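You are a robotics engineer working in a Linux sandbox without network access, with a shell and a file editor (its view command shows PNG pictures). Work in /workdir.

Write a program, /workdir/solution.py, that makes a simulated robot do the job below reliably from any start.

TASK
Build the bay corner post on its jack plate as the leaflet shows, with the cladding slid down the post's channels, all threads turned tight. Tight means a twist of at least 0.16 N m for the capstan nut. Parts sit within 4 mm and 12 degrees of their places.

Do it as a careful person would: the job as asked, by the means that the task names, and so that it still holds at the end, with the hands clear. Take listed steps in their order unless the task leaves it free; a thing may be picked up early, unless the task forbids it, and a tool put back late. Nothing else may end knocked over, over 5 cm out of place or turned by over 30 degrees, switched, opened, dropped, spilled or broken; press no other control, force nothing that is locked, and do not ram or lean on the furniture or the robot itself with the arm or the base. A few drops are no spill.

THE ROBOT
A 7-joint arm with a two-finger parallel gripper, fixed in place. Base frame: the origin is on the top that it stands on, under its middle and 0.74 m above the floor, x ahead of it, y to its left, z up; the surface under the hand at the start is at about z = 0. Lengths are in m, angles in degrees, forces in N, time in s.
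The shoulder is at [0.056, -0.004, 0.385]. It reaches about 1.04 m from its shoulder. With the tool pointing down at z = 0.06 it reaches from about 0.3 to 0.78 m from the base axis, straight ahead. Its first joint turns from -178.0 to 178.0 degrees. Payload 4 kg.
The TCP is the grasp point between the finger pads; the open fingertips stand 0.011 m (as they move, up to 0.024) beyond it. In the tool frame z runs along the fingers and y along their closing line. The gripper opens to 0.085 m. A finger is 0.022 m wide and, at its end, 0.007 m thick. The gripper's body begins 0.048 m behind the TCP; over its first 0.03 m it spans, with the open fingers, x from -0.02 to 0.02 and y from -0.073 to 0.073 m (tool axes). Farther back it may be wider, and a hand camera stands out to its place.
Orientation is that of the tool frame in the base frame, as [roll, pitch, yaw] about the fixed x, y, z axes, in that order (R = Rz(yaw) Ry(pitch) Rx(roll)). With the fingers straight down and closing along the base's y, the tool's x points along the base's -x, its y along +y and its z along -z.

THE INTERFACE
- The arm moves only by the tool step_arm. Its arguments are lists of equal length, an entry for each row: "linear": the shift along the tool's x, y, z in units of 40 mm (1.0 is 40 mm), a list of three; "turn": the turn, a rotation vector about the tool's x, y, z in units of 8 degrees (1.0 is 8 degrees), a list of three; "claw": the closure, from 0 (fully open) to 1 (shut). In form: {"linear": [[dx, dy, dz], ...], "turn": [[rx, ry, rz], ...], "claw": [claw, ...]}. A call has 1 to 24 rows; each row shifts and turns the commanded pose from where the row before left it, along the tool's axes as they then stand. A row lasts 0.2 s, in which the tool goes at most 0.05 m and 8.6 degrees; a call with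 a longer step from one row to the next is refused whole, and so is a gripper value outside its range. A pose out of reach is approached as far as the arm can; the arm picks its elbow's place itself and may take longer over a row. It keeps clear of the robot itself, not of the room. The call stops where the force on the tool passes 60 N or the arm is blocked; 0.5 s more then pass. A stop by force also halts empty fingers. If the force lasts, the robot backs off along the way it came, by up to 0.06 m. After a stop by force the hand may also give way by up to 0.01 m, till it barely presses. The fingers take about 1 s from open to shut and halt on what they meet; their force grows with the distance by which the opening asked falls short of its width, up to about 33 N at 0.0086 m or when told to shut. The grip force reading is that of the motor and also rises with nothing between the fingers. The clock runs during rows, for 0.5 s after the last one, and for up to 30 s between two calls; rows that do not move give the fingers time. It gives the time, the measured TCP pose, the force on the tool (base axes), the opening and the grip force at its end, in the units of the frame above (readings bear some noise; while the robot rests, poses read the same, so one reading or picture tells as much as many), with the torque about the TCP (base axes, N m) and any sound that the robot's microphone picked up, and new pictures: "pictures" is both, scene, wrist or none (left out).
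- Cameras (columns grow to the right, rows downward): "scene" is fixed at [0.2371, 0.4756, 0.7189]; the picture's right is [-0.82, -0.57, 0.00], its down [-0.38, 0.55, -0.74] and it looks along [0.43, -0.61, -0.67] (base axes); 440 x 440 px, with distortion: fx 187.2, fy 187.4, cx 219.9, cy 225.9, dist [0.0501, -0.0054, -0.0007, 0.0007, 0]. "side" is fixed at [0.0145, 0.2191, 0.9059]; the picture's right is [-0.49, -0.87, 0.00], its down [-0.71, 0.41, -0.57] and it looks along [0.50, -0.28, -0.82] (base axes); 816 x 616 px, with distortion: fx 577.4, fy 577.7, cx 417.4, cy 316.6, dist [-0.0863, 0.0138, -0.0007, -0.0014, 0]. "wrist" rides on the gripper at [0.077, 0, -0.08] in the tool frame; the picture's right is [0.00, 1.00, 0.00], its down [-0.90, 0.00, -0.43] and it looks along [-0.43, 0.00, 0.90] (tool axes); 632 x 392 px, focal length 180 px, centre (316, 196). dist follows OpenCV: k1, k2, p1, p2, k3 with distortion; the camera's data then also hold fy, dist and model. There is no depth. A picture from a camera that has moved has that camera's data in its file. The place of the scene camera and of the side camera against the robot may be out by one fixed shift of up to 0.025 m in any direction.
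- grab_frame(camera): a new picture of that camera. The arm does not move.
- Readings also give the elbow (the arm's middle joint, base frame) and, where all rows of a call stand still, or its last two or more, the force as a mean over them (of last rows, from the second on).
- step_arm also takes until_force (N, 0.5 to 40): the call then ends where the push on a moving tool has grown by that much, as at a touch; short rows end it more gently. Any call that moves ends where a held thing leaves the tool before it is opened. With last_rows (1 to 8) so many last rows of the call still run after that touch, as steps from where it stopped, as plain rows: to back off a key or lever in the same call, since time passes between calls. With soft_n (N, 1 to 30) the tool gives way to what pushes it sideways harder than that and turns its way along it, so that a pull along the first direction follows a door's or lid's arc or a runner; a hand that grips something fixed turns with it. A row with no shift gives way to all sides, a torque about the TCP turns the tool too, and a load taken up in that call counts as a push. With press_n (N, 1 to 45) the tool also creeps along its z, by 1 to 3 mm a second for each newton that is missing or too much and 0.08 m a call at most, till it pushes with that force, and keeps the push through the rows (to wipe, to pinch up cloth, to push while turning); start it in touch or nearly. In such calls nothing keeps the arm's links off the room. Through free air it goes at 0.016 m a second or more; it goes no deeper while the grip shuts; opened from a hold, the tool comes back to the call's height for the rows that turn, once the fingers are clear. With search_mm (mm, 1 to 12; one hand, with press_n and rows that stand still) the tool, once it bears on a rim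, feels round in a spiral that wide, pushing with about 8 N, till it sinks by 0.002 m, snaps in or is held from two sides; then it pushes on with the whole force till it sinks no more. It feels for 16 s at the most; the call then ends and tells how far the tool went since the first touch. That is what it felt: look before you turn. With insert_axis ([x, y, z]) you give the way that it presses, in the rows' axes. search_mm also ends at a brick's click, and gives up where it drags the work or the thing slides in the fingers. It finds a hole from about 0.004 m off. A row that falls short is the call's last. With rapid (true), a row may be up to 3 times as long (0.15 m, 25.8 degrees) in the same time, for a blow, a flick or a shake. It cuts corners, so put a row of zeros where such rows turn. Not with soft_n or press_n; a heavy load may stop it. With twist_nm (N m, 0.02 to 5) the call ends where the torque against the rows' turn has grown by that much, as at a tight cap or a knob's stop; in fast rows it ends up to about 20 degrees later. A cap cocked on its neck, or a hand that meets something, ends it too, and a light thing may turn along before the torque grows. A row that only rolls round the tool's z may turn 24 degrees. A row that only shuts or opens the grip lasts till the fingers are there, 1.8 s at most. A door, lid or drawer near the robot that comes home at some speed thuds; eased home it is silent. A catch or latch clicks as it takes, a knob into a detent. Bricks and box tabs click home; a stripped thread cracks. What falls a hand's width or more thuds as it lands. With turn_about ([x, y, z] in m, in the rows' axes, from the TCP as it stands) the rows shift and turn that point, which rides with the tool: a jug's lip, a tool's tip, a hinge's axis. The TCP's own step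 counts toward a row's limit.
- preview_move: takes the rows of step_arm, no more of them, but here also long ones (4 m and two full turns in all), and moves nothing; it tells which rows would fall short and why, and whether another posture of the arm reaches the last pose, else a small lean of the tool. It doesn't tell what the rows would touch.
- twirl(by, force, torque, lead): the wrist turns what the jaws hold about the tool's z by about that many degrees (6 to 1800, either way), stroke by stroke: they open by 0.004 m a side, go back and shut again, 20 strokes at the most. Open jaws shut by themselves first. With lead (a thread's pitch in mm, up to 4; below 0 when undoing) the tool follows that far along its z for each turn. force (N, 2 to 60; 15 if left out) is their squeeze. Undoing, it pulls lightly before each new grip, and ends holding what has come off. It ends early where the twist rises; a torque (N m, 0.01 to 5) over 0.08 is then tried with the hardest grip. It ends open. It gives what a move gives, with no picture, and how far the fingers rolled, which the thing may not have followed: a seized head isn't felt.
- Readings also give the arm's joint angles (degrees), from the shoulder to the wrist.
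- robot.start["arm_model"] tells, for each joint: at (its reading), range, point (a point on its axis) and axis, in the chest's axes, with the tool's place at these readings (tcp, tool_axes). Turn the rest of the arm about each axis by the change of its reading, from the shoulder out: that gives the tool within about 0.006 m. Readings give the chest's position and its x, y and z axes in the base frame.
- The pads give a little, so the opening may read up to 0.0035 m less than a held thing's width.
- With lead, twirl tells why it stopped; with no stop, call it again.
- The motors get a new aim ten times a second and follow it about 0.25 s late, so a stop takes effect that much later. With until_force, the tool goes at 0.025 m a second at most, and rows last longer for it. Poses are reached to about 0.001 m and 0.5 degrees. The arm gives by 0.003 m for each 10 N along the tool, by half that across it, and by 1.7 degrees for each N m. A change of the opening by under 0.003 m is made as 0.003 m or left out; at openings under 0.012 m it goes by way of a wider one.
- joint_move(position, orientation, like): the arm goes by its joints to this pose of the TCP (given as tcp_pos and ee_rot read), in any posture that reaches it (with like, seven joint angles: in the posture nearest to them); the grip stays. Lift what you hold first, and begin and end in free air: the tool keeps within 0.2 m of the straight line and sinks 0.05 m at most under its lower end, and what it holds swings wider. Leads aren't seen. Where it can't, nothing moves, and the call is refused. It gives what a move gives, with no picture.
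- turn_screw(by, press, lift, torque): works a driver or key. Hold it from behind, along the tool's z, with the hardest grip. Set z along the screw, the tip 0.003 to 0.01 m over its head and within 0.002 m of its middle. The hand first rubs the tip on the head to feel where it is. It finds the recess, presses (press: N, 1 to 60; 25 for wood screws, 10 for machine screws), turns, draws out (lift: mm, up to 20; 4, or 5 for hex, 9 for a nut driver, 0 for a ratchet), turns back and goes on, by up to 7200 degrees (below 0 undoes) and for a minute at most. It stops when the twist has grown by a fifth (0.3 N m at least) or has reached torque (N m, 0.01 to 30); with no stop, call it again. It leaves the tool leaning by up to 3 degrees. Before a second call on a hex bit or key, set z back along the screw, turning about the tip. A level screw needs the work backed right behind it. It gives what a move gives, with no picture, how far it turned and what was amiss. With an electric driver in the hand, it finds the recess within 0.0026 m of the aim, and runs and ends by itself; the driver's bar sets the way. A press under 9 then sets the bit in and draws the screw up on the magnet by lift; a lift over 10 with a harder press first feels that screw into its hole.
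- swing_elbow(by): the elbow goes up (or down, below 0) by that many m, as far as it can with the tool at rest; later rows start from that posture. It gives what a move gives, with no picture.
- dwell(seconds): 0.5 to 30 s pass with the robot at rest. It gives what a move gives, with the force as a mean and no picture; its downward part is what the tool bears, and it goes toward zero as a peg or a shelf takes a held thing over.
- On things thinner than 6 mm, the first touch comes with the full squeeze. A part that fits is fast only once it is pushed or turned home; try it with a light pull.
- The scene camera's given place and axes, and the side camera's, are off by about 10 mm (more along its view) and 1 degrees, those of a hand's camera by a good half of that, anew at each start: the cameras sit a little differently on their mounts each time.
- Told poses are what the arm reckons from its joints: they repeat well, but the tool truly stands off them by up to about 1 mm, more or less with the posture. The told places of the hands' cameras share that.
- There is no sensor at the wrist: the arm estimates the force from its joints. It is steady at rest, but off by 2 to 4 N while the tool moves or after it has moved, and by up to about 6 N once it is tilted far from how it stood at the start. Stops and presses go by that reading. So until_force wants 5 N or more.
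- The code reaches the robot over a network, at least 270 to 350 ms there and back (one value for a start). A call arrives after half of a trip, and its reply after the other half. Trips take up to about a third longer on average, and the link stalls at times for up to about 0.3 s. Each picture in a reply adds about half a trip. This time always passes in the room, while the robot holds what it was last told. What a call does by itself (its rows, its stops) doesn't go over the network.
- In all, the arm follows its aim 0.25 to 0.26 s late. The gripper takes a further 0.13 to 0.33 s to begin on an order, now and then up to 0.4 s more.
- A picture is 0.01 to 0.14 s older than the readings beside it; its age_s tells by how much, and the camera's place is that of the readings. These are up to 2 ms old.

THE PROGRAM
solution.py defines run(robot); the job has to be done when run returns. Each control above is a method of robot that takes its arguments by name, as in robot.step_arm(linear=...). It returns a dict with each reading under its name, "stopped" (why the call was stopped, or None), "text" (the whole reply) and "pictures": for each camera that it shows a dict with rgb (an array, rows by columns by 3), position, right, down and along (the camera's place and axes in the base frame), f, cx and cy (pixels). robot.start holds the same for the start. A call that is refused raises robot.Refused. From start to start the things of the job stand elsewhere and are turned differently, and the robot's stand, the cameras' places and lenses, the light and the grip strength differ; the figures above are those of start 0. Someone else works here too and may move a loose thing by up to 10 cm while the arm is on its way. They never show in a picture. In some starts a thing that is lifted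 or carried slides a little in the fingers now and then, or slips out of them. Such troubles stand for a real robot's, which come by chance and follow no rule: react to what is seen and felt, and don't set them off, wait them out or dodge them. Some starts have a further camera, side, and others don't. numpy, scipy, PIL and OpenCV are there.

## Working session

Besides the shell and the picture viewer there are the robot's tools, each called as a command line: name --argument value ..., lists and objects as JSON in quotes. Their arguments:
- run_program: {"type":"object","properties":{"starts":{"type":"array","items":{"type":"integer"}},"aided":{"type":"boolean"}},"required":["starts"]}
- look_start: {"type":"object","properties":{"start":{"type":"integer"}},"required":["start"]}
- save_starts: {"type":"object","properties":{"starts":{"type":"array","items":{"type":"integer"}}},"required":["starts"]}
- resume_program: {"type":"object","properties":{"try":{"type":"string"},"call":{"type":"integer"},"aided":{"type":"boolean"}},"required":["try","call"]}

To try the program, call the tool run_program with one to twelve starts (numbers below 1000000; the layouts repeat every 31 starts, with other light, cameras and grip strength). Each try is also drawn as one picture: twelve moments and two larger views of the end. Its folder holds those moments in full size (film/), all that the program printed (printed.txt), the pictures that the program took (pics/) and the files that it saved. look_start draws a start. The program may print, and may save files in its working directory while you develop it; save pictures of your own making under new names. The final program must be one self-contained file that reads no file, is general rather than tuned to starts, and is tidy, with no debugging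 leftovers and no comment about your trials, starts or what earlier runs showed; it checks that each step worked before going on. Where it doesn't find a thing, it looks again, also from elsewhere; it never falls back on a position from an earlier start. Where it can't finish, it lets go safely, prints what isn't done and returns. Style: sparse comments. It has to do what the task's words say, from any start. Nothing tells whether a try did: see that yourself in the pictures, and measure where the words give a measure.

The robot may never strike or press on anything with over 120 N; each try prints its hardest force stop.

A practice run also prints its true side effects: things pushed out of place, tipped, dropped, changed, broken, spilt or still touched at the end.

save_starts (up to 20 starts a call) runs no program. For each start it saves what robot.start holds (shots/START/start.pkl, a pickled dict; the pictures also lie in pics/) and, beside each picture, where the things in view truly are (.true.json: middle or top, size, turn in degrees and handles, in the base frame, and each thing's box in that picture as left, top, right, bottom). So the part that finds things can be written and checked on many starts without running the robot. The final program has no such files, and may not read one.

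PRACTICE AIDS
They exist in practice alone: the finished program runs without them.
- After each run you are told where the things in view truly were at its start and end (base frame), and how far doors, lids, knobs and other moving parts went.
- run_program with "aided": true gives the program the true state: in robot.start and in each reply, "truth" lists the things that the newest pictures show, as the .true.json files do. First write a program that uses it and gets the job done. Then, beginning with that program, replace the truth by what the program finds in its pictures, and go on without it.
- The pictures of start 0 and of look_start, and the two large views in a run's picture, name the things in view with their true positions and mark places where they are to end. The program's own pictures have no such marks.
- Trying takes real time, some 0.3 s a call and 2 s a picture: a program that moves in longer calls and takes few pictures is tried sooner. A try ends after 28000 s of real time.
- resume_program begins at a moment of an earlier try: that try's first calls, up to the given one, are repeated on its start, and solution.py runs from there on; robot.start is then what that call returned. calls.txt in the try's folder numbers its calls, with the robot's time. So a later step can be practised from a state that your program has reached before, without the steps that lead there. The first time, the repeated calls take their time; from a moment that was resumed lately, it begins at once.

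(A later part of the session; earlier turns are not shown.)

```bash
cd /workdir; cat src/f_*.py src/g_*.py
```

```text
# ---------------------------------------------------------------- moving among things

class Mover:
    OVERHEAD = 0.14

    def __init__(self, robot):
        self.robot, self.arm, self.eye = robot, Arm(robot), Eye()
        self.kin = self.arm.kin
        self.fixed, self.loose, self.built = [Thing("stand", frame())], [], []
        self.bench, self.overhead = None, 0.34
        self.held, self.grip, self.width, self.slide, self.came_from = None, None, 0.0, 0.0, None
        self.tool_offsets = []

    def others(self, *skip):
        return [t for t in self.fixed + self.loose + self.built if t is not self.held and t not in skip]

    def bodies(self, T, gap=None):
        hand = hand_shape(round((self.arm.gap if gap is None else gap) / MM))
        return [(hand, T)] + ([(self.held.shape, T @ self.grip)] if self.held else [])

    def lowest(self, T):
        return min(apply(pose, shape.corners)[:, 2].min() for shape, pose in self.bodies(T))

    def room(self, T, gap=None, skip=(), q=None):
        """How far the hand, its load and the forearm stay from everything else."""
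        things, bodies = self.others(*skip), self.bodies(T, gap)
        room = min(t.distance(*body) for t in things for body in bodies)
        if q is not None:
            elbow, wrist = self.kin.forward(q)[1][[3, 5]]
            limb = np.r_[np.linspace(elbow, wrist, 8), np.linspace(wrist, apply(T, [0, 0, -0.22]), 3)]
            room = min([room, limb[:, 2].min() - 0.075, self.from_walls(limb) - 0.075]
                       + [t.shape.distance(apply(inv(t.pose), limb)).min() - 0.075 for t in things[1:]])
        return min(room, self.from_walls(apply(T, bodies[0][0].corners)))

    def from_walls(self, points):
        if self.bench is None:
            return np.inf
        x, y, _ = apply(inv(self.bench), points).T
        return min(x.min() + 0.63, 0.44 - y.max())

    def ladder(self, T, height):
        """Poses from T upwards till the lowest point has this height, or as far as the arm reaches by drawing in."""
        rise = max(0.0, height - self.lowest(T))
        out = T[:3, 3] - self.kin.HAND * T[:3, 2] - self.kin.shoulder
        inward = polar(0.01 if norm(out) < 0.45 else -0.01, bearing(out))
        poses, steps = [T], 0
        for h in np.linspace(0, rise, 1 + int(np.ceil(rise / 0.02 - 0.05)))[1:]:
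            while self.kin.solve(shifted(T, UP * h + inward * steps)) is None:
                steps += 1
                if steps > 150 * h:
                    return poses
            poses.append(shifted(T, UP * h + inward * steps))
        return poses

    def sweep(self, q0, q1):
        return np.linspace(q0, q1, 2 + int(np.max(np.abs(q1 - q0) * [3, 3, 2, 3, 1, 1.5, 0.6]) / 12))

    def lead_out(self, T, height, aside):
        """The ladder from T, and in a tight spot also a level step into the open."""
        def room(P):
            q = self.kin.solve(P)
            return -1.0 if q is None else self.room(P, q=q)

        poses = self.ladder(T, height)
        if aside and room(poses[-1]) < 0.03:
            poses.append(max([poses[-1]] + [shifted(poses[-1], polar(aside, a)) for a in range(0, 360, 30)], key=room))
        return poses

    def route(self, T):
        """The way up, the joint angles to swing through, and the way down to T."""
        arm, heights = self.arm, self.overhead + np.arange(0.005, 0.3, 0.03)
        for arch, aside, height in itertools.product((0, 20, 40), (0, 0.05), heights):
            up, down = self.lead_out(arm.aim, height, aside), self.lead_out(T, height, aside)
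            start = arm.joints if apart(up[0], up[-1])[0] < 0.03 else self.kin.solve(up[-1])
            end = self.kin.solve(down[-1])
            if end is None:
                break
            stops = [q - [0, np.clip(q[1], 0, arch), 0, arch / 2, 0, 0, 0] for q in (start, end) if arch] + [end]
            floor = min(self.overhead, self.lowest(up[-1]), self.lowest(down[-1])) - 0.01
            path = ((self.kin.forward(q)[0], q) for leg in zip([start] + stops, stops) for q in self.sweep(*leg)[1:])
            if all(self.lowest(P) > floor and self.room(P, q=q) > 0.015 for P, q in path):
                return up, stops, down[::-1]
        raise Blocked("there is no free way for the arm")

    def travel(self, T):
        """Goes to T over everything that stands on the bench."""
        up, stops, down = self.route(T)
        self.go(*up[1:])
        hops = [self.arm.joints]
        for stop in stops:
            count = np.max(np.abs(stop - hops[-1]) / [65, 65, 65, 65, 110, 55, 360])
            hops += list(np.linspace(hops[-1], stop, 2 + int(count))[1:])
        for before, q in zip(hops, hops[1:]):
            self.hop(before, q, down[0] if q is hops[-1] else self.kin.forward(q)[0])
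        if apart(self.arm.pose, down[0])[0] > 0.01:
            raise Blocked("the arm did not get there")
        self.go(*down[1:])

    def hop(self, before, q, T):
        """From one posture to the next, whose pose is T. A load goes by rows, which are gentler than a swing."""
        arm = self.arm
        if self.held or not arm.swing(T, q):
            arm.through([self.kin.forward(k)[0] for k in self.sweep(before, q)[1:-1]] + [T])
            self.check_move(touch=True)
            if "force" not in (arm.stopped or "") and np.abs(arm.joints - q).max() > 15:
                arm.swing(T, q)
        self.check_move()

    def go(self, *poses, step=0.03):
        if poses:
            self.arm.through(poses, step)
            self.check_move()

    def check_move(self, touch=False):
        arm, part = self.arm, self.held
        if part:
            part.pose = arm.pose @ self.grip
            if "left the tool" in (arm.stopped or "") or arm.gap < self.width - 0.006:
                self.held = None
                raise Lost(part, "slipped out of the fingers")
        if arm.stopped and not touch:
            raise Blocked("the arm was stopped: " + arm.stopped)

    def lower(self, T, force, step=0.006):
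        """Goes straight to T unless it touches something on the way; False if it did."""
        self.arm.through([T], step, until_force=force)
        self.check_move(touch=True)
        return not self.arm.stopped

    def descend(self, T, height):
        """Goes down the ladder over T, keeping above this height; False if it touched something."""
        way = [P for P in self.ladder(T, self.lowest(self.arm.aim)) if self.lowest(P) > height]
        self.arm.through(way[::-1], until_force=15)
        self.check_move(touch=True)
        return not self.arm.stopped

    def rise(self):
        self.go(*self.ladder(self.arm.aim, self.overhead + 0.005)[1:])

    def picture(self):
        view = View(self.robot.grab_frame(camera="wrist")["pictures"]["wrist"], self.arm.gap)
        self.tool_offsets.append((inv(view.tool) @ self.arm.pose)[:3, 3])
        return view

    def tool_in(self, view):
        """The tool's pose as the arm reckons it; the view's own is off by the camera's seat on the hand."""
        return view.tool @ frame(np.median(self.tool_offsets, axis=0))

    def look_at(self, point, heading, distance, aside=0.0, leans=(12, 0, 24, -12, 36, -24, 48, -36, 60)):
        """A list with one view of the point, clear of the fingers; empty if the arm can't get one."""
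        ray = rot([0, aside, 0]) @ [0, -0.2, 1]
        for lean, turn in itertools.product(leans, (0, 20, -20)):
            T = hand_pose([0, 0, 0], heading + turn, lean)
            T = shifted(T, point - apply(T @ NOMINAL_MOUNT, ray / norm(ray) * distance))
            T = raised(T, max(0.0, self.overhead + 0.005 - self.lowest(T)))
            q = self.kin.solve(T)
            if q is not None and abs(q[2]) < 15 and self.room(T, q=q) > 0.04:
                try:
                    self.route(T)
                except Blocked:
                    continue
                self.travel(T)
                return [self.picture()]
        return []


# ---------------------------------------------------------------- surveying the bench

class Surveyor(Mover):
    SURE, LIKELY, FAINT = 0.5, 0.38, 0.22
    # Until the camera is calibrated, things may seem this much higher or lower than they are.
    DEPTHS = (-0.024, -0.012, 0, 0.012, 0.024)

    def survey(self, parts):
        self.arm.open_to(0.085)
        self.rise()
        views = self.find_plate()
        self.find_leaflet(views)
        self.overhead = self.OVERHEAD
        views += self.calibrate()
        self.find_leaflet(views)
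        self.seek_all(sorted(parts, key=lambda p: list(COLOURS).index(p.kind)), views)
        # Lying rib up, an adaptor has the edges of one leg of the cover; only its lighter colour tells them apart.
        cover = next(part for part in parts if part.kind == "cover")
        others = self.others(cover)
        shade = tint(self.eye, cover, best_views(self.eye, cover, views, others), others)[2]
        for part in parts:
            if part.kind == "adaptor":
                part.dimmest_lying = shade + 0.55

    def find_plate(self):
        for azimuth in (15, -35, 60, -80):
            centre = polar(0.44, azimuth)
            views = (self.look_at(centre, azimuth - 90, 0.52) + self.look_at(centre, azimuth, 0.52)
                     + self.look_at(polar(0.74, azimuth), azimuth, 0.58, leans=(40, 50)))
            charts = (Chart(self.eye, [v], frame(centre + UP * h), 0.42, 0.46) for v in views for h in self.DEPTHS[::2])
            found = ranked(next(chart.propose("plate", *rests("plate"), 1)) for chart in charts)
            if found and found[0][0] > 0.35:
                self.plate = Thing("plate", raised(found[0][1], -found[0][1][2, 3]))
                self.fixed.append(self.plate)
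                return views
        raise Trouble("the jack plate was not found")

    def find_leaflet(self, views):
        """The leaflet stands behind the plate, and so tells which way round the post is built."""
        shape, centre = SHAPES["leaflet"], self.plate.pose[:3, 3]
        for turn in (90, -90, 180, None):
            found = []
            for side in range(0, 360, 90):
                bench = spun(self.plate.pose, side)
                chart = Chart(self.eye, views, bench @ frame([0, 0.33, 0]), 0.42, 0.2, 0.005)
                pose = next(chart.propose("leaflet", *rests("leaflet"), 1, yaws=range(-20, 21, 2)))[1]
                poses = [raised(pose, h) for h in self.DEPTHS]
                fits = ranked(self.eye.search(shape, poses, [view], 0.048, 0.004)[::-1] for view in views)
                found.append((np.mean([score for score, _ in fits[:(len(fits) + 1) // 2]]), bench, fits[0][1]))
            best, second = ranked(found)[:2]
            if best[0] > max(0.55, second[0] + 0.1):
                self.bench = self.plate.pose = best[1]
                pose = raised(best[2], -best[2][2, 3])
                pose = self.eye.fit(shape, pose, views, [8, 8, 0.5, 0.1, 0.1, 2], reaches=(5, 3, 2, 1.5))[0]
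                self.fixed[2:] = [Thing("leaflet", pose)]
                return
            if turn is not None:
                views += self.look_at(centre, bearing(centre) + turn, 0.55)
        raise Trouble("the leaflet was not found")

    def calibrate(self):
        centre, views = self.plate.pose[:3, 3], []
        for shift in (0, 30, -30):
            for turn, aside in ((-140, 25), (-70, -25), (0, 0), (70, 25), (140, -25)):
                views += self.look_at(centre, bearing(centre) + turn + shift, 0.26, aside)
            if self.eye.calibrate(self.plate, views, 0.06) and self.eye.calibrate(self.plate, views, 0.006):
                return views
        raise Trouble("the camera could not be calibrated")

    def scan(self, y, across=0):
        views = []
        for x in np.linspace(-0.38, 0.38, 5):
            point = apply(self.bench, [x, y, 0])
            heading = bearing(self.bench[:3, 0]) + across
            views += self.look_at(point, bearing(point) + wrap(heading - bearing(point), 180), 0.42)
        return views

    def look_round(self, point, distance):
        point = point * [1, 1, 0] + UP * 0.03
        return [view for turn, aside in ((-60, 20), (0, 0), (60, -20), (120, 20))
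                for view in self.look_at(point, bearing(point) + turn, distance, aside)]

    def plausible(self, part, found):
        """Of these finds, best first, those that do not reach into the walls or anything else."""
        def clashes(pose, other):
            buried = other.shape.distance(apply(inv(other.pose) @ pose, part.shape.core)) < -0.002
            return buried.mean() > 0.3 or other.distance(part.shape, pose) < -0.007

        return ranked((merit, pose) for merit, pose in found if self.from_walls(apply(pose, part.shape.corners)) > 0
                      and not any(clashes(pose, other) for other in self.others(part)))

    def candidates(self, part, chart, lifts, count):
        others = self.others()
        found = [judge(self.eye, part, pose, chart.views, others) for rest in rests(part.kind, lifts)
                 for _, pose in chart.propose(part.kind, rest, count, others)]
        if lifts == HIGH and part.kind in PROFILES:
            found += [judge(self.eye, part, pose, chart.views, others, ASKEW)
                      for pose in slants(part.kind, chart, others, 2 * count)]
        return ranked(found)

    def inspect(self, part, guess):
        """The best match for a part near this guess, however it lies, from close views."""
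        point = apply(guess, part.shape.middle)
        views, others, found = self.look_round(point, 0.24), self.others(), []
        if views:
            chart = Chart(self.eye, views, frame(point * [1, 1, 0]), 0.11, 0.11)
            found = self.candidates(part, chart, LOW, 2)
            if found[0][0] < 0.7 or not self.plausible(part, found[:1]):
                guesses = [P for _, pose in found[:3] for P in leanings(self.eye, part.shape, pose, views, others)]
                guesses += [pose for _, pose in found[:3] + self.candidates(part, chart, HIGH, 1)[:3]]
                found += [judge(self.eye, part, P, views, others, ASKEW) for P in guesses]
        merit, pose = (self.plausible(part, found) + [(0.0, guess)])[0]
        if part.kind == "head":
            pose = head_way_up(self.eye, pose, views, others)
        return merit * (1 if len(views) > 1 else 0.75), pose

    def seek(self, part, chart, lifts):
        """Looks for a part on the chart, and makes sure of doubtful finds from close by."""
        best, tried = (self.LIKELY, None), []
        for merit, pose in self.candidates(part, chart, lifts, 2 if lifts else 6):
            point = apply(pose, part.shape.middle)
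            if merit < self.FAINT or len(tried) == 2 or best[0] > self.SURE + 0.1 * bool(lifts):
                break
            if all(norm(point - p) > 0.05 for p in tried):
                tried.append(point)
                best = ranked([best, self.inspect(part, pose) if lifts or merit < self.SURE else (merit, pose)])[0]
        if best[1] is not None:
            part.pose = same_way_up(part, best[1])
            self.loose.append(part)
        return best[1] is not None

    def seek_all(self, parts, views, lifts=()):
        for y, across, lifts in ((0.02, 0, lifts), (0.14, 90, lifts), (-0.2, 0, LOW), (0.05, 90, HIGH)):
            views += self.scan(y, across)
            chart = Chart(self.eye, views, self.bench @ frame([0, -0.02, 0]), 0.64, 0.42)
            parts = [part for part in parts if not (views and self.seek(part, chart, lifts))]
            if not parts:
                return
        raise Trouble("not found: " + ", ".join(part.kind for part in parts))

    def confirm(self, part, views, span=0.006):
        """Updates a part's place from the views; False if they show that it isn't there."""
        def match(span, step, turns):
            poses = [swung(part.pose, part.middle, UP * turn) for turn in (turns if PERIOD[part.kind] else (0,))]
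            guess = self.eye.search(part.shape, poses, views, span, step, others)[0]
            return judge(self.eye, part, guess, views, others, leeway=0.2)

        others = self.others(part)
        views = best_views(self.eye, part, views, others)
        if sum(map(len, self.eye.sights(part.shape, part.pose, views, others))) < 30:
            return True
        merit, pose = match(span, 0.001, (0, -4, 4))
        rivals = self.plausible(part, [match(0.04, 0.002, range(-20, 21, 4))]) if merit < self.SURE else []
        if merit < 0.3 or any(rival > merit + 0.12 for rival, _ in rivals):
            return False
        part.pose = pose
        return True

    def in_plain_sight(self, part, view):
        camera = self.eye.camera(view)
        points = apply(part.pose, part.shape.core)
        clear = view.clear(self.eye.mount, view.pixels(apply(inv(camera), points))[None])[0] > 0.9
        for other in self.others(part) + [self.held] * bool(self.held):
            clear &= ~other.hides(points, camera[:3, 3])
        return clear.mean() > 0.95 and norm(camera[:3, 3] - part.middle) < 0.36

    def strays(self, views, *skip):
        """The loose parts that these views should show, but don't."""
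        seen = [(p, [v for v in views if self.in_plain_sight(p, v)]) for p in self.loose if p not in (self.held, *skip)]
        return [part for part, showing in seen if showing and not self.confirm(part, showing)]

    def refind(self, part, views):
        """Finds a part that was moved or has fallen, and any others that went with it."""
        self.loose.remove(part)
        strays, missing = self.strays(views), []
        self.loose = [p for p in self.loose if p not in strays]
        for lost in sorted([part] + strays, key=lambda p: p.kind != "adaptor"):
            near = views if lost is part else self.look_round(lost.middle, 0.33)
            chart = Chart(self.eye, near, frame(lost.middle * [1, 1, 0]), 0.27, 0.27)
            if not (near and (self.seek(lost, chart, LOW) or self.seek(lost, chart, HIGH))):
                missing.append(lost)
        if missing:
            self.seek_all(missing, views, LOW)
```

```bash
cd /workdir; cat src/h_*.py
```

```text
# ---------------------------------------------------------------- choosing grasps

# The pose is the tool's in the part's frame; the last stretch of the way in, slide, runs along the fingers.
Grasp = namedtuple("Grasp", "pose width lean seats slide", defaults=(0, False, 0.0))
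Plan = namedtuple("Plan", "grasp play goal")
Push = namedtuple("Push", "pose gap stroke on_top")

# In mm: the height of the grasp, how far up the pads it lies, and the lowest place for the fingertips.
GRIP_HEIGHTS = {"nut": (9, 6, 3), "washer": (4.5, 3, 1.5), "foot": (15, 8, 7), "head": (32, 7, 25),
                "post": (95, 16, 0), "cover": (97, 14, 0), "adaptor": (97, 14, 0)}
# x, y, heading, width, and how far the pads may reach past (x, y) along the heading.
PINCHES = {"nut": [(0, 0, h, 44, 99) for h in range(0, 180, 15)],
           "washer": [(0, 0, h, 36, 99) for h in range(0, 180, 15)],
           "head": [(0, 0, h, 33.6, 99) for h in range(0, 180, 15)],
           "foot": [(0, 0, 0, 33, 99), (0, 0, 90, 33, 99), (0, 0, 45, 46.7, 99), (0, 0, 135, 46.7, 99)],
           "post": [(0, 0, 0, 54, 99), (0, 0, 90, 54, 99), (0, 0, 45, 56.5, 99), (0, 0, 135, 56.5, 99)],
           "cover": [(27.5, 5.25, 180, 64.5, 13.5), (5.25, 27.5, 270, 64.5, 13.5),
                     (32.5, -20, 90, 10, 9.5), (-20, 32.5, 0, 10, 9.5)],
           "adaptor": [(37, 0, 180, 54, 8), (35.25, 20, 270, 15.5, 9.5), (35.25, -20, 90, 15.5, 9.5)]}
# In mm: the height at which a part meets what it goes onto, and that at which it comes to rest.
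SEAT_HEIGHTS = {"nut": (59, 26), "washer": (59, 32), "foot": (59, 40), "post": (70, 45), "cover": (155, 45),
                "adaptor": (155, 45), "head": (155, 137)}
FLANGES = {"foot": 2.5, "head": 20.5}


def pad_outline(width):
    reach = finger_reach(width)
    return np.array([[x, 0, reach - d] for d in np.arange(0, 0.04, 0.002) for x in (-0.011, 0.011)])


def pinch_pose(kind, pinch, lean, deeper):
    """The tool's pose in a part's frame."""
    x, y, heading, width, bound = pinch
    height, depth, floor = GRIP_HEIGHTS[kind]
    spot, outline = np.array([x, y, height - deeper]) * MM, pad_outline(width * MM)
    corner = -0.009 * np.clip(lean / 45, -1, 1) if floor else 0
    T = hand_pose([0, 0, 0], heading, lean)
    T = shifted(T, spot - apply(T, [corner, 0, outline[0, 2] - depth * MM]))
    T = raised(T, max(0, floor * MM - apply(T, outline)[:, 2].min()))
    pad = apply(T, outline)
    past = (pad[pad[:, 2] < 0.112] - spot) @ polar(1, heading)
    return T if lean < -30 else shifted(T, -polar(max(0, past.max() - bound * MM), heading))


def pinch_grasps(kind, leans, depths):
    """The pinches that leave the hand clear of the part; those marked with seats also do for putting it in place."""
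    part = Thing(kind, frame())
    for pinch, lean, deeper, turn in itertools.product(PINCHES[kind], leans, depths, (0, 180)):
        T, width = spun(pinch_pose(kind, pinch, lean, deeper), turn), pinch[3]
        if deeper and abs(lean) < 30:
            continue
        if min(part.distance(hand_shape(round(width) + gap), T) for gap in (3, 16)) > 0.0005:
            by_corners = kind in ("foot", "post") and pinch[2] % 90 != 0
            seats = (abs(lean) <= (0 if kind == "nut" else 30) and not deeper and width > 20
                     and not (turn and PERIOD[kind] == 360) and not by_corners)
            yield Grasp(T, width * MM, abs(lean) - deeper / 2 + 25 * by_corners, seats)


@lru_cache(None)
def grasps(kind):
    """The grasps by which a part can be stood upright."""
    if kind in PROFILES:
        return [*pinch_grasps(kind, range(-70, 71, 10), (0, 22)), *(end_grasps() + leg_grasps()) * (kind == "cover")]
    return [*pinch_grasps(kind, range(-50, 51, 10), (0,)), *(flange_grasps(kind) if kind in FLANGES else [])]


@lru_cache(None)
def laying_grasps(kind):
    """For a profile that lies: grasps from its side or its lower end, which only do for laying it elsewhere."""
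    sides = list(pinch_grasps(kind, (-120, -105, -90, 90, 105, 120), (0, 20, 40)))
    return sides + [g._replace(pose=end_for_end(kind) @ g.pose, lean=g.lean + 30) for g in grasps(kind)]


def end_grasps():
    """For the cover with its ridge up: the pads' corners take a leg's wall at the open end."""
    found = []
    for (spot, heading), lean, turn in itertools.product((([32.5, 18, 102.5], 270), ([18, 32.5, 102.5], 180)),
                                                         (45, 52), (0, 180)):
        T = hand_pose([0, 0, 0], heading, lean)
        T = shifted(T, np.multiply(spot, MM) - apply(T, [-0.011, 0, finger_reach(0.01)]))
        found.append(Grasp(spun(T, turn), 0.01, 120, False, 0.03))
    return found


def leg_grasps():
    """For the cover with its ridge down: a leg's wall, from its free edge."""
    choices = itertools.product(PINCHES["cover"][2:], (60, 70), (0, 22), (0, 180))
    return [Grasp(spun(pinch_pose("cover", pinch, lean, deeper), turn), 0.01, 130 - deeper / 2, False, 0.03)
            for pinch, lean, deeper, turn in choices]


def flange_grasps(kind):
    """For a part that lies upside down: across its flange, from the underside."""
    found = []
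    for heading, turn in itertools.product(range(0, 360, 90), (0, 180)):
        T = hand_pose([0, 0, 0], heading, 135)
        T = shifted(T, UP * FLANGES[kind] * MM - apply(T, [0, 0, finger_reach(0.08) - 0.006]))
        found.append(Grasp(spun(T, turn), 0.08))
    return found


def bite(shape, grasp):
    """The area in square mm over which the worse of the two pads bears on a part."""
    x, d = np.mgrid[-10:11:2, 1:38:2].reshape(2, -1) * MM
    pads = [np.c_[x, np.full_like(x, side * (grasp.width / 2 - MM)), finger_reach(grasp.width) - d] for side in (1, -1)]
    return 4 * min(np.sum(shape.distance(apply(grasp.pose, pad)) < 0.0005) for pad in pads)


class Planner(Surveyor):
    def __init__(self, robot):
        super().__init__(robot)
        self.missed, self.occupied, self.blocks = [], [], 0

    def base(self, part):
        kind = {"nut": "plate", "washer": "plate", "foot": "plate", "post": "foot"}.get(part.kind, "post")
        return next(t for t in self.fixed + self.built if t.kind == kind)

    def seat(self, part, turn):
        """Where a part comes to rest, at this turn against the bench."""
        base, yaw = self.base(part).pose, bearing(self.bench[:3, 0])
        yaw += wrap(bearing(base[:3, 0]) - yaw, 90) + turn
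        return frame([*base[:2, 3], SEAT_HEIGHTS[part.kind][1] * MM], rot_z(yaw))

    def turns(self, part):
        if part.kind == "adaptor":
            taken = [bearing((inv(self.bench) @ t.pose)[:3, 0]) for t in self.built if t.kind == "adaptor"]
            return [turn for turn in (0, 90) if all(abs(turn - other) > 45 for other in taken)]
        return [180] if part.kind == "cover" else range(0, 360, PERIOD[part.kind] or 30)

    def strain(self, T):
        """How awkward a pose is for the arm; infinite out of reach."""
        q = self.kin.solve(T)
        if q is None:
            return np.inf
        return abs(q[2]) / 20 + max(0, 35 - q[3], q[3] - 130) / 10 + max(0, abs(q[4]) / 45 - 2) + abs(q[6]) / 180

    def way_in(self, T, gap, close, skip=(), slide=0.0):
        """The least room on the way down to T; negative if the hand would brush one of the close things."""
        poses = [T] * bool(slide) + self.ladder(backed(T, slide), self.overhead + 0.005)
        hand = hand_shape(round(gap / MM))
        if self.lowest(poses[-1]) < self.overhead or any(t.distance(hand, P) < 0 for t in close for P in poses):
            return -1.0
        return min(self.room(raised(P, 0.003), gap, [*close, *skip], None if i else self.kin.solve(P))
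                   for i, P in enumerate(poses))

    def reaches(self, part, choices):
        """Of these grasps, those that the arm can reach, easiest first, each with its cost."""
        found = []
        for grasp in choices:
            T = part.pose @ grasp.pose
            if T[2, 2] > -0.3 or abs(T[2, 1]) > (0.8 if grasp.slide else 0.45):
                continue
            hands = [hand_shape(round(grasp.width / MM) + play) for play in (0, 16)]
            lack = max(0, 0.0015 - min(apply(T, hand.corners)[:, 2].min() for hand in hands))
            upward = UP - T[2, 1] * T[:3, 1]
            T = shifted(T, upward / upward[2] * lack)
            grasp = grasp._replace(pose=inv(part.pose) @ T)
            misses = sum(np.all(np.less(apart(T, before), (0.02, 25))) for before in self.missed)
            cost = (grasp.lean + 180 - tilt(T)) / 16 + self.strain(T) + 3 * misses
            if np.isfinite(cost) and bite(part.shape, grasp) > (150 if lack > 0.003 else 30):
                found.append((cost, grasp))
        return sorted(found, key=lambda option: option[0])

    def best_pick(self, part, choices, play, onward):
        """The cheapest free grasp for which onward(part, grasp) gives a cost and a goal."""
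        on_stack = norm((part.pose - self.plate.pose)[:2, 3]) < 0.01 and tilt(part.pose) < 20
        best, close = (np.inf, None), [part] + self.built * bool(on_stack)
        for cost, grasp in self.reaches(part, choices):
            if cost > best[0]:
                break
            room = self.way_in(part.pose @ grasp.pose, grasp.width + play, close, slide=grasp.slide)
            if room > play / 4:
                extra, goal = onward(part, grasp)
                cost += extra + max(0, 0.015 - room) * 200
                if cost < best[0]:
                    best = (cost, Plan(grasp, play, goal))
        return best[1]

    def best_seat(self, part, grasp):
        gap, stroke = grasp.width + 0.01, np.subtract(*SEAT_HEIGHTS[part.kind]) * MM + 0.03
        seats = {turn: self.seat(part, turn) @ grasp.pose for turn in self.turns(part)}
        for cost, turn in sorted((max(self.strain(T), self.strain(raised(T, stroke))), t) for t, T in seats.items()):
            if np.isfinite(cost) and self.way_in(seats[turn], gap, self.built, [part, self.plate]) > 0.005:
                return cost, turn
        return np.inf, None

    def free_spots(self, part):
        """Places on the bench within easy reach and with room around them, best first."""
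        spots = np.array([polar(r, a, 0.003) for r in (0.38, 0.45, 0.52, 0.59) for a in range(-70, 71, 7)])
        x, y, _ = apply(inv(self.bench), spots).T
        room = np.min([t.shape.distance(apply(inv(t.pose), spots)) for t in self.others(part)]
                      + [norm(spots - spot) - 0.05 for spot in self.occupied], axis=0)
        worth = np.minimum(room, 0.12) - 0.03 * norm(spots - part.middle) - 0.1 * np.abs(norm(spots) - 0.48)
        good = (room > 0.06) & (np.abs(x) < 0.5) & (y > -0.26) & (y < 0.12) & (np.hypot(x, y) > 0.17)
        return [spots[i] * [1, 1, 0] for i in np.argsort(-worth) if good[i]][:4]

    def places(self, part, grasp, attitude, again):
        """Costs and poses for setting a part down in this attitude, where the arm reaches a tool pose in again."""
        hand = hand_shape(round(grasp.width / MM) + 16)
        for spot in self.free_spots(part):
            places = [frame(spot, rot_z(yaw)) for yaw in range(0, 360, 20)]
            poses = [P @ resting(part.shape, attitude) for P in places]
            costs = [self.strain(P @ grasp.pose) + min(self.strain(place @ T) for T in again)
                     for P, place in zip(poses, places)]
            for i in np.argsort(costs)[:9]:
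                T, stood = poses[i] @ grasp.pose, Thing(part.kind, poses[i])
                if (np.isfinite(costs[i]) and apply(T, hand.corners)[:, 2].min() > 0.0005
                        and self.way_in(T, grasp.width + 0.008, [stood], [part], grasp.slide) > 0.016):
                    yield costs[i], poses[i]

    def best_stand(self, part, grasp):
        """Where to stand a part; held from below, it is set on edge to fall upright."""
        attitude = rot(polar(max(0, 108 - tilt(grasp.pose)), bearing(grasp.pose[:3, 2]) + 90))
        again = [g.pose for g in grasps(part.kind) if g.seats and g.lean == 0][:4]
        return next(self.places(part, grasp, attitude, again), (np.inf, None))

    def best_lay(self, part, grasp):
        """Where to lay a profile: with the side up by which it is held, or if by a slanting wall, as it lies."""
        def free(T, g):
            return np.isfinite(self.strain(T)) and self.way_in(T, g.width + 0.016, [], [part], g.slide) > 0.008

        down = -part.pose[2, :3] if grasp.slide else grasp.pose[:3, 2]
        rest = resting(part.shape, rot([0, 90, 0]) @ rot_z(-bearing(down)))
        again = sorted((g for g in grasps(part.kind) if g.slide or not grasp.slide), key=lambda g: tilt(rest @ g.pose))
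        for cost, pose in self.places(part, grasp, rest[:3, :3], [rest @ g.pose for g in again[-4:]]):
            if any(free(pose @ g.pose, g) for g in again[-4:]):
                return cost, pose
        return np.inf, None

    def plan_seating(self, part):
        return self.best_pick(part, [g for g in grasps(part.kind) if g.seats], 0.016, self.best_seat)

    def plan_shifting(self, part):
        """Stands a part on a free spot; a profile whose top end can't be gripped is first laid there."""
        ways = [(grasps, self.best_stand)] + [(laying_grasps, self.best_lay)] * (part.kind in PROFILES)
        plans = (self.best_pick(part, choices(part.kind), play, onward)
                 for choices, onward in ways for play in (0.016, 0.008))
        return next(filter(None, plans), None)

    def pushers(self, part):
        """Free places for the fingertips just beside a part: cost, and the push with a stroke of unit length."""
        lying, top = abs(part.pose[2, 2]) < 0.7, part.corners[:, 2].max()
        for side, lean, turn in itertools.product(range(0, 360, 30), (0, 25, -25, 45, 60), (0, 180)):
            heading = bearing(part.pose[:3, 2 if lying else 0]) + side
            gap = 0.05 if lying and side % 180 else 0.016
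            hand, T = hand_shape(round(gap / MM)), spun(hand_pose(part.middle, heading, lean), turn)
            T = raised(T, np.clip((top - 0.025) * (lean > 30), 0.003, 0.03) - apply(T, hand.corners)[:, 2].min())
            meets = part.distance(hand, T) < 0
            while part.distance(hand, T) < 0.006:
                T = shifted(T, polar(0.002, heading))
            if meets and np.isfinite(self.strain(T)) and self.way_in(T, gap, [part]) > 0.004:
                yield (abs(lean) + 3 * abs(wrap(side, 90))) / 2000, Push(T, gap, polar(-1, heading), False)

    def draggers(self, part):
        """The same just over a part, to draw it in when it is too far off to get behind."""
        hand, heading = hand_shape(16), bearing(part.middle - self.kin.shoulder)
        for past, lean, turn in itertools.product((0.02, 0.008), (45, 57, 68), (0, 180)):
            T = backed(spun(hand_pose(part.middle + polar(past, heading), heading, lean), turn), finger_reach(0.016))
            while part.distance(hand, T) < 0.004:
                T = raised(T, 0.001)
            if np.isfinite(self.strain(T)) and self.way_in(T, 0.016, [part]) > 0.004:
                yield 0.14 - 2 * past + lean / 2000, Push(T, 0.016, polar(-1, heading), True)

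    def pushes(self, part):
        """Free pushes, each with how good the part's new place is."""
        def room(by):
            return min(t.distance(part.shape, shifted(part.pose, by)) for t in self.others(part))

        least = min(room(UP * 0.001), 0.012) - 0.003
        for (cost, push), skew in itertools.product([*self.pushers(part), *self.draggers(part)], (0, 25, -25)):
            for step in range(1, 10):
                stroke = rot_z(skew) @ push.stroke * 0.02 * step
                T, place = shifted(push.pose, stroke), part.middle + stroke
                q, (x, y, _) = self.kin.solve(T), apply(inv(self.bench), place)
                if q is None or room(stroke) < least or self.room(T, push.gap, [part], q) < 0.004:
                    break
                if step % 3 == 0 and abs(x) < 0.5 and y > -0.26:
                    worth = min(room(stroke), 0.1) - 0.5 * abs(norm(place[:2]) - 0.53) - 0.1 * norm(stroke)
                    yield worth - cost - abs(skew) / 1000, push._replace(stroke=stroke)

    def plan_pushing(self, part):
        """A push after which the part can be gripped, or failing that the one to the best place."""
        pose, pushes, tried = part.pose, [push for _, push in ranked(self.pushes(part))], []
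        for push in pushes:
            if len(tried) < 20 and all(norm(push.stroke - stroke) > 0.03 for stroke in tried):
                tried.append(push.stroke)
                part.pose = shifted(pose, push.stroke)
                works = self.plan_shifting(part)
                part.pose = pose
                if works:
                    return push
        return pushes[0] if pushes else None

    def in_the_way(self, part):
        """Loose parts on the plate, or where the hand sweeps as it turns the nut."""
        seat, hand = self.seat(part, 0), hand_shape(70)
        sweep = [(part.shape, seat)]
        if part.kind == "nut":
            sweep += [(hand, raised(spun(seat, a), -0.012) @ pinch_pose("nut", PINCHES["nut"][0], 0, 0))
                      for a in range(0, 360, 15)]
        return [t for t in self.loose if t is not part and min(t.distance(*body) for body in sweep) < 0.005]
```

```bash
cd /workdir; cat src/i_*.py
```

```text
# ---------------------------------------------------------------- the job

ORDER = ("nut", "washer", "foot", "post", "cover", "adaptor", "adaptor", "head")
TIGHT_NUT = 0.014


class Job(Planner):
    def pick(self, part, grasp, play):
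        arm = self.arm
        self.missed.append(part.pose @ grasp.pose)
        arm.open_to(grasp.width + play)
        entry = backed(grasp.pose, grasp.slide)
        self.travel(self.ladder(part.pose @ entry, self.overhead + 0.005)[-1])
        for from_afar in (True, False):
            view = self.picture()
            if not self.confirm(part, [view], 0.012):
                raise Lost(part, "has moved")
            for stray in self.strays([view], part):
                if norm(stray.middle - part.middle) < 0.25:
                    raise Lost(stray, "has moved")
            if from_afar and not self.descend(part.pose @ entry, part.corners[:, 2].max() + 0.012):
                raise Lost(part, "is not free to be gripped")
        for stop in [entry] * bool(grasp.slide) + [grasp.pose]:
            if not self.lower(part.pose @ stop, 10, 0.01):
                raise Lost(part, "is not free to be gripped")
            if not self.confirm(part, [self.picture()]):
                raise Lost(part, "has moved")
            arm.settle(part.pose @ stop)
        arm.open_to(0)
        if abs(arm.gap + 0.001 - grasp.width) > 0.004:
            raise Lost(part, "is not between the fingers")
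        self.held, self.grip, self.came_from = part, inv(arm.pose) @ part.pose, part.pose
        self.width, self.slide = grasp.width, grasp.slide
        self.missed.pop()

    def check_grip(self, view):
        """Measures how the held part sits in the fingers, where it may have slid down or swung."""
        part, tool, others = self.held, self.tool_in(view), self.others()
        pads, pose, across = apply(tool, [0, 0, 0.008]), tool @ self.grip, np.cross(UP, tool[:3, 1])

        def fit(guess):
            found, quality = self.eye.fit(part.shape, guess, [view], [2, 2, 1.5, 1.5, 1.5, 1.5], others, pivot=pads)
            slide = apply(found @ inv(pose), pads) - pads
            unlikely = np.clip(40 * (norm(slide * [1, 1, slide[2] > 0]) - 0.002), 0, 0.2)
            return quality - unlikely - 4 * norm(slide) - 0.004 * apart(found, pose)[1], found

        guesses, slid = [pose], [raised(swung(pose, pads, tool[:3, 1] * a), -0.008) for a in range(-24, 25, 2)]
        for width in (0.25, 1.2):
            found = [self.eye.search(part.shape, [P], [view], 0.013, 0.001, others, (UP, across * width)) for P in slid]
            guesses += [guess for _, guess in ranked(pair[::-1] for pair in found)[:2]]
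        merit, pose = ranked(map(fit, guesses))[0]
        if merit > 0.3:
            part.pose, self.grip = pose, inv(tool) @ pose

    def release(self, play):
        self.arm.open_to(self.width + play)
        self.held = None
        if self.slide:
            self.go(backed(self.arm.aim, self.slide), step=0.015)

    def stand(self, part, pose):
        """Stands the held part on the bench."""
        self.travel(self.ladder(pose @ inv(self.grip), self.overhead + 0.005)[-1])
        self.check_grip(self.picture())
        if not self.descend(raised(pose, 0.02) @ inv(self.grip), 0):
            self.occupied.append(apply(pose, part.shape.middle) * [1, 1, 0])
            self.rise()
            raise Blocked("the place for it is not free")
        self.check_grip(self.picture())
        if self.lower(raised(pose, 0.008) @ inv(self.grip), 10):
            self.lower(raised(pose, -0.002) @ inv(self.grip), 6, 0.002)
        part.pose = pose
        self.release(0.016)
        self.rise()
        if tilt(pose) > 10:
            raise Lost(part, "was not set down upright")

    def track(self, base, views, others):
        """Updates the place of what a part goes onto. The stack turns freely on the stud."""
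        for turns, least in (((0,), 0.42), (range(-40, 41, 2), 0.58)):
            poses = [spun(base.pose, turn) for turn in turns]
            guess, score = self.eye.search(base.shape, poses, views, 0.002, 0.0005, others)
            pose, quality = self.eye.fit(base.shape, guess, views, [1.5, 1.5, 0.3, 0.05, 0.05, 1.5], others)
            if min(score, quality) > least:
                self.turn_stack(wrap(bearing(pose[:3, 0]) - bearing(base.pose[:3, 0])))
                base.pose = pose
                return

    def turn_stack(self, degrees):
        for thing in self.built:
            thing.pose = spun(thing.pose, degrees)

    def align(self, part, turn, offset):
        """Brings the held part just over its seat, judging both from the same pictures."""
        base, (mouth, rest) = self.base(part), np.array(SEAT_HEIGHTS[part.kind]) * MM
        for height in (0.012, 0.004):
            view = self.picture()
            self.check_grip(view)
            self.track(base, [view], self.others(base) + [part])
            aim = raised(self.seat(part, turn) @ frame(offset), mouth + height - rest) @ inv(self.grip)
            self.go(aim)
            self.arm.settle(aim, self.grip[:3, 3])

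    def insert(self, part, turn):
        """Lowers the held part onto its seat; False if it won't go."""
        arm = self.arm
        mouth, rest = np.array(SEAT_HEIGHTS[part.kind]) * MM
        outward = np.array({"cover": [1, 1, 0], "adaptor": [1, 0, 0]}.get(part.kind, [0, 0, 0]))
        self.travel(raised(self.seat(part, turn), mouth + 0.025 - rest) @ inv(self.grip))
        for x, y in ((0, 0), (0, 0), (0.8, 0), (-0.8, 0), (0, 1), (0, -1)):
            self.align(part, turn, (0.6 * outward + [x, y, 0]) * MM)
            for force in (8, 12, 16, 20):
                self.lower(raised(arm.aim, rest - 0.003 - (arm.aim @ self.grip)[2, 3]), force, 0.005)
                if part.pose[2, 3] < rest + 0.004:
                    return True
                if force > 8 and part.pose[2, 3] > mouth - 0.008:
                    break
            self.go(raised(arm.aim, mouth + 0.025 - part.pose[2, 3]), step=0.015)
        return False

    def skew(self, part):
        return wrap(bearing((inv(self.bench) @ part.pose)[:3, 0]), 90) if PERIOD[part.kind] else 0.0

    def square_up(self, part):
        """Turns the stack, by the part just set on it, back into line with the plate."""
        skew = self.skew(part)
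        if abs(skew) > 4:
            turns = np.linspace(0, skew, 2 + int(abs(skew) / 2))[1:]
            self.go(*[swung(self.arm.aim, part.pose[:3, 3], -UP * turn) for turn in turns])
            self.turn_stack(-skew)

    def screw(self, nut):
        """Runs the nut down the stud till it is tight."""
        arm, top = self.arm, self.arm.pose[2, 3]
        for _ in range(10):
            arm.read(self.robot.twirl(by=720, force=20, torque=0.3, lead=2.0))
            if "torque asked for" in (arm.stopped or ""):
                nut.pose = raised(nut.pose, arm.pose[2, 3] - top)
                return
        raise Trouble("the nut does not come tight")

    def nearest_seat(self, part):
        seat = min((self.seat(part, turn) for turn in self.turns(part)), key=lambda T: apart(T, part.pose)[1])
        if part.kind == "nut":
            seat[2, 3] = np.clip(part.pose[2, 3], TIGHT_NUT, seat[2, 3])
        return seat

    def sits(self, part):
        """Whether a part is on its seat, though the stack may be turned and the nut loose."""
        seat = self.nearest_seat(part)
        off = (part.pose - seat)[:3, 3]
        return norm(off[:2]) < 0.003 and abs(off[2]) < 0.0035 and tilt(part.pose) < 8 and apart(part.pose, seat)[1] < 45

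    def look_back(self, part):
        """Draws back from the part that was just let go, and makes sure that it is on its seat."""
        others = self.others(part)
        self.go(raised(self.arm.aim, 0.04))
        views = [self.picture()]
        self.rise()
        for heading in (90, -90, None):
            poses = [part.pose, self.nearest_seat(part)]
            guess, score = self.eye.search(part.shape, poses, views, 0.003, 0.001, others)
            pose, quality = self.eye.fit(part.shape, guess, views, [2, 2, 2, 0.5, 0.5, 2], others)
            if (score + quality) / 2 > 0.45:
                part.pose = pose
                if self.sits(part):
                    return
            if heading is not None:
                views += self.look_at(part.middle, bearing(part.middle) + heading, 0.2, 20)
        raise Lost(part, "is not on its seat")

    def push(self, part, T, gap, stroke, on_top):
        """Pushes a part along the bench with the fingertips, and finds it again."""
        arm = self.arm
        arm.open_to(gap)
        self.travel(self.ladder(T, self.overhead + 0.005)[-1])
        if self.descend(T, part.corners[:, 2].max()) and self.lower(T, 10, 0.01):
            if on_top:
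                self.lower(raised(T, -0.012), 6, 0.002)
                self.go(raised(arm.aim, -0.002))
            self.lower(shifted(arm.aim, stroke), 15, 0.01)
            part.pose = shifted(part.pose, (arm.pose - T)[:3, 3] * [1, 1, 0])
            self.go(shifted(arm.aim, 0.008 * (UP if on_top else -stroke / norm(stroke))))
        raise Lost(part, "had to be pushed into the open")

    def shift(self, parts):
        """Moves the first of these parts that can be gripped to a better place, or else pushes the first."""
        for part in parts:
            plan = self.plan_shifting(part)
            if plan:
                self.pick(part, plan.grasp, plan.play)
                return self.stand(part, plan.goal)
        plan = self.plan_pushing(parts[0])
        if not plan:
            raise Trouble(f"the {parts[0].kind} cannot be gripped")
        self.push(parts[0], *plan)

    def put_back(self):
        """Stands the held part on a free spot or where it came from; failing both, sets it down where it is."""
        part = self.held
        for pose in (self.best_stand(part, Grasp(inv(self.grip), self.width, slide=self.slide))[1], self.came_from):
            if self.held and pose is not None:
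                with suppress(Blocked):
                    return self.stand(part, pose)
        self.lower(raised(self.arm.aim, -self.lowest(self.arm.aim)), 6)
        self.release(0.01)
        raise Lost(part, "had to be set down")

    def attempt(self, part):
        """Seats the part, or else does what makes that possible. True once it is seated."""
        if part.kind != "nut" and self.sits(part) and abs(self.skew(part)) < 7:
            return True
        blockers = self.in_the_way(part)
        plan = None if blockers else self.plan_seating(part)
        if not plan:
            near = sorted((t for t in self.loose if norm(t.middle - part.middle) < 0.16),
                          key=lambda t: norm(t.middle - part.middle))
            self.shift(blockers or near)
            return False
        self.pick(part, plan.grasp, plan.play)
        if not (self.sits(part) or self.insert(part, plan.goal)):
            self.put_back()
            return False
        self.square_up(part)
        self.release(0.01)
        if part.kind == "nut":
            self.screw(part)
        self.look_back(part)
        return part.pose[2, 3] < TIGHT_NUT + 0.004 if part.kind == "nut" else abs(self.skew(part)) < 7

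    def find_on_stack(self, part, views):
        """Looks for a part on its way into its seat; False if it isn't there."""
        base, others = self.base(part), self.others(part)
        self.track(base, views, self.others(base, part))
        mouth, rest = np.array(SEAT_HEIGHTS[part.kind]) * MM
        heights = np.arange(TIGHT_NUT if part.kind == "nut" else rest, mouth + 0.002, 0.002) - rest
        turns = self.turns(part) if PERIOD[part.kind] == 360 else (0,)
        spins = range(-45, 45, 5) if part.kind == "foot" else (0,)
        poses = [raised(self.seat(part, turn + spin), h) for turn in turns for spin in spins for h in heights]
        guess = self.eye.search(part.shape, poses, views, 0.002, 0.001, others)[0]
        merit, pose = judge(self.eye, part, guess, views, others, UPRIGHT)
        if merit > self.SURE:
            part.pose = pose
        return merit > self.SURE

    def recover(self, lost, part):
        """Draws back and finds the lost thing again, which may be the part at hand or another."""
        arm = self.arm
        arm.open_to(arm.gap + 0.012)
        self.rise()
        arm.open_to(0.085)
        by_stack = lost is part and norm((lost.middle - self.plate.middle)[:2]) < 0.12
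        views = self.look_round(lost.middle, 0.28 if by_stack else 0.33)
        if not (by_stack and views and self.find_on_stack(part, views)):
            self.refind(lost, views)

    def attempt_or_back_off(self, part):
        try:
            return self.attempt(part)
        except Blocked as blocked:
            self.blocks += 1
            if self.blocks > 4:
                raise
            stuck = self.held or part
            if self.held:
                self.missed.append(self.came_from @ inv(self.grip))
                self.put_back()
            raise Lost(stuck, f"was not moved, as {blocked}") from blocked

    def install(self, part):
        for _ in range(20):
            try:
                if self.attempt_or_back_off(part):
                    self.loose.remove(part)
                    self.built.append(part)
                    return
            except Lost as lost:
                print(f"{lost}; looking for it")
                self.recover(lost.part, part)
        raise Trouble(f"the {part.kind} would not go into place")

    def withdraw(self):
        if self.held:
            with suppress(Lost):
                self.put_back()
        self.arm.open_to(self.arm.gap + 0.01)
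        self.go(*self.ladder(self.arm.aim, 0.24)[1:])


def run(robot):
    job, parts = Job(robot), [Thing(kind) for kind in ORDER]
    try:
        job.survey(parts)
        for part in parts:
            job.install(part)
        print("The post is built.")
    except (Trouble, robot.Refused) as trouble:
        print(f"Stopped: {trouble}. Not fitted:", ", ".join(p.kind for p in parts if p not in job.built))
    try:
        job.withdraw()
    except (Trouble, robot.Refused) as trouble:
        print(f"Could not withdraw: {trouble}")
```

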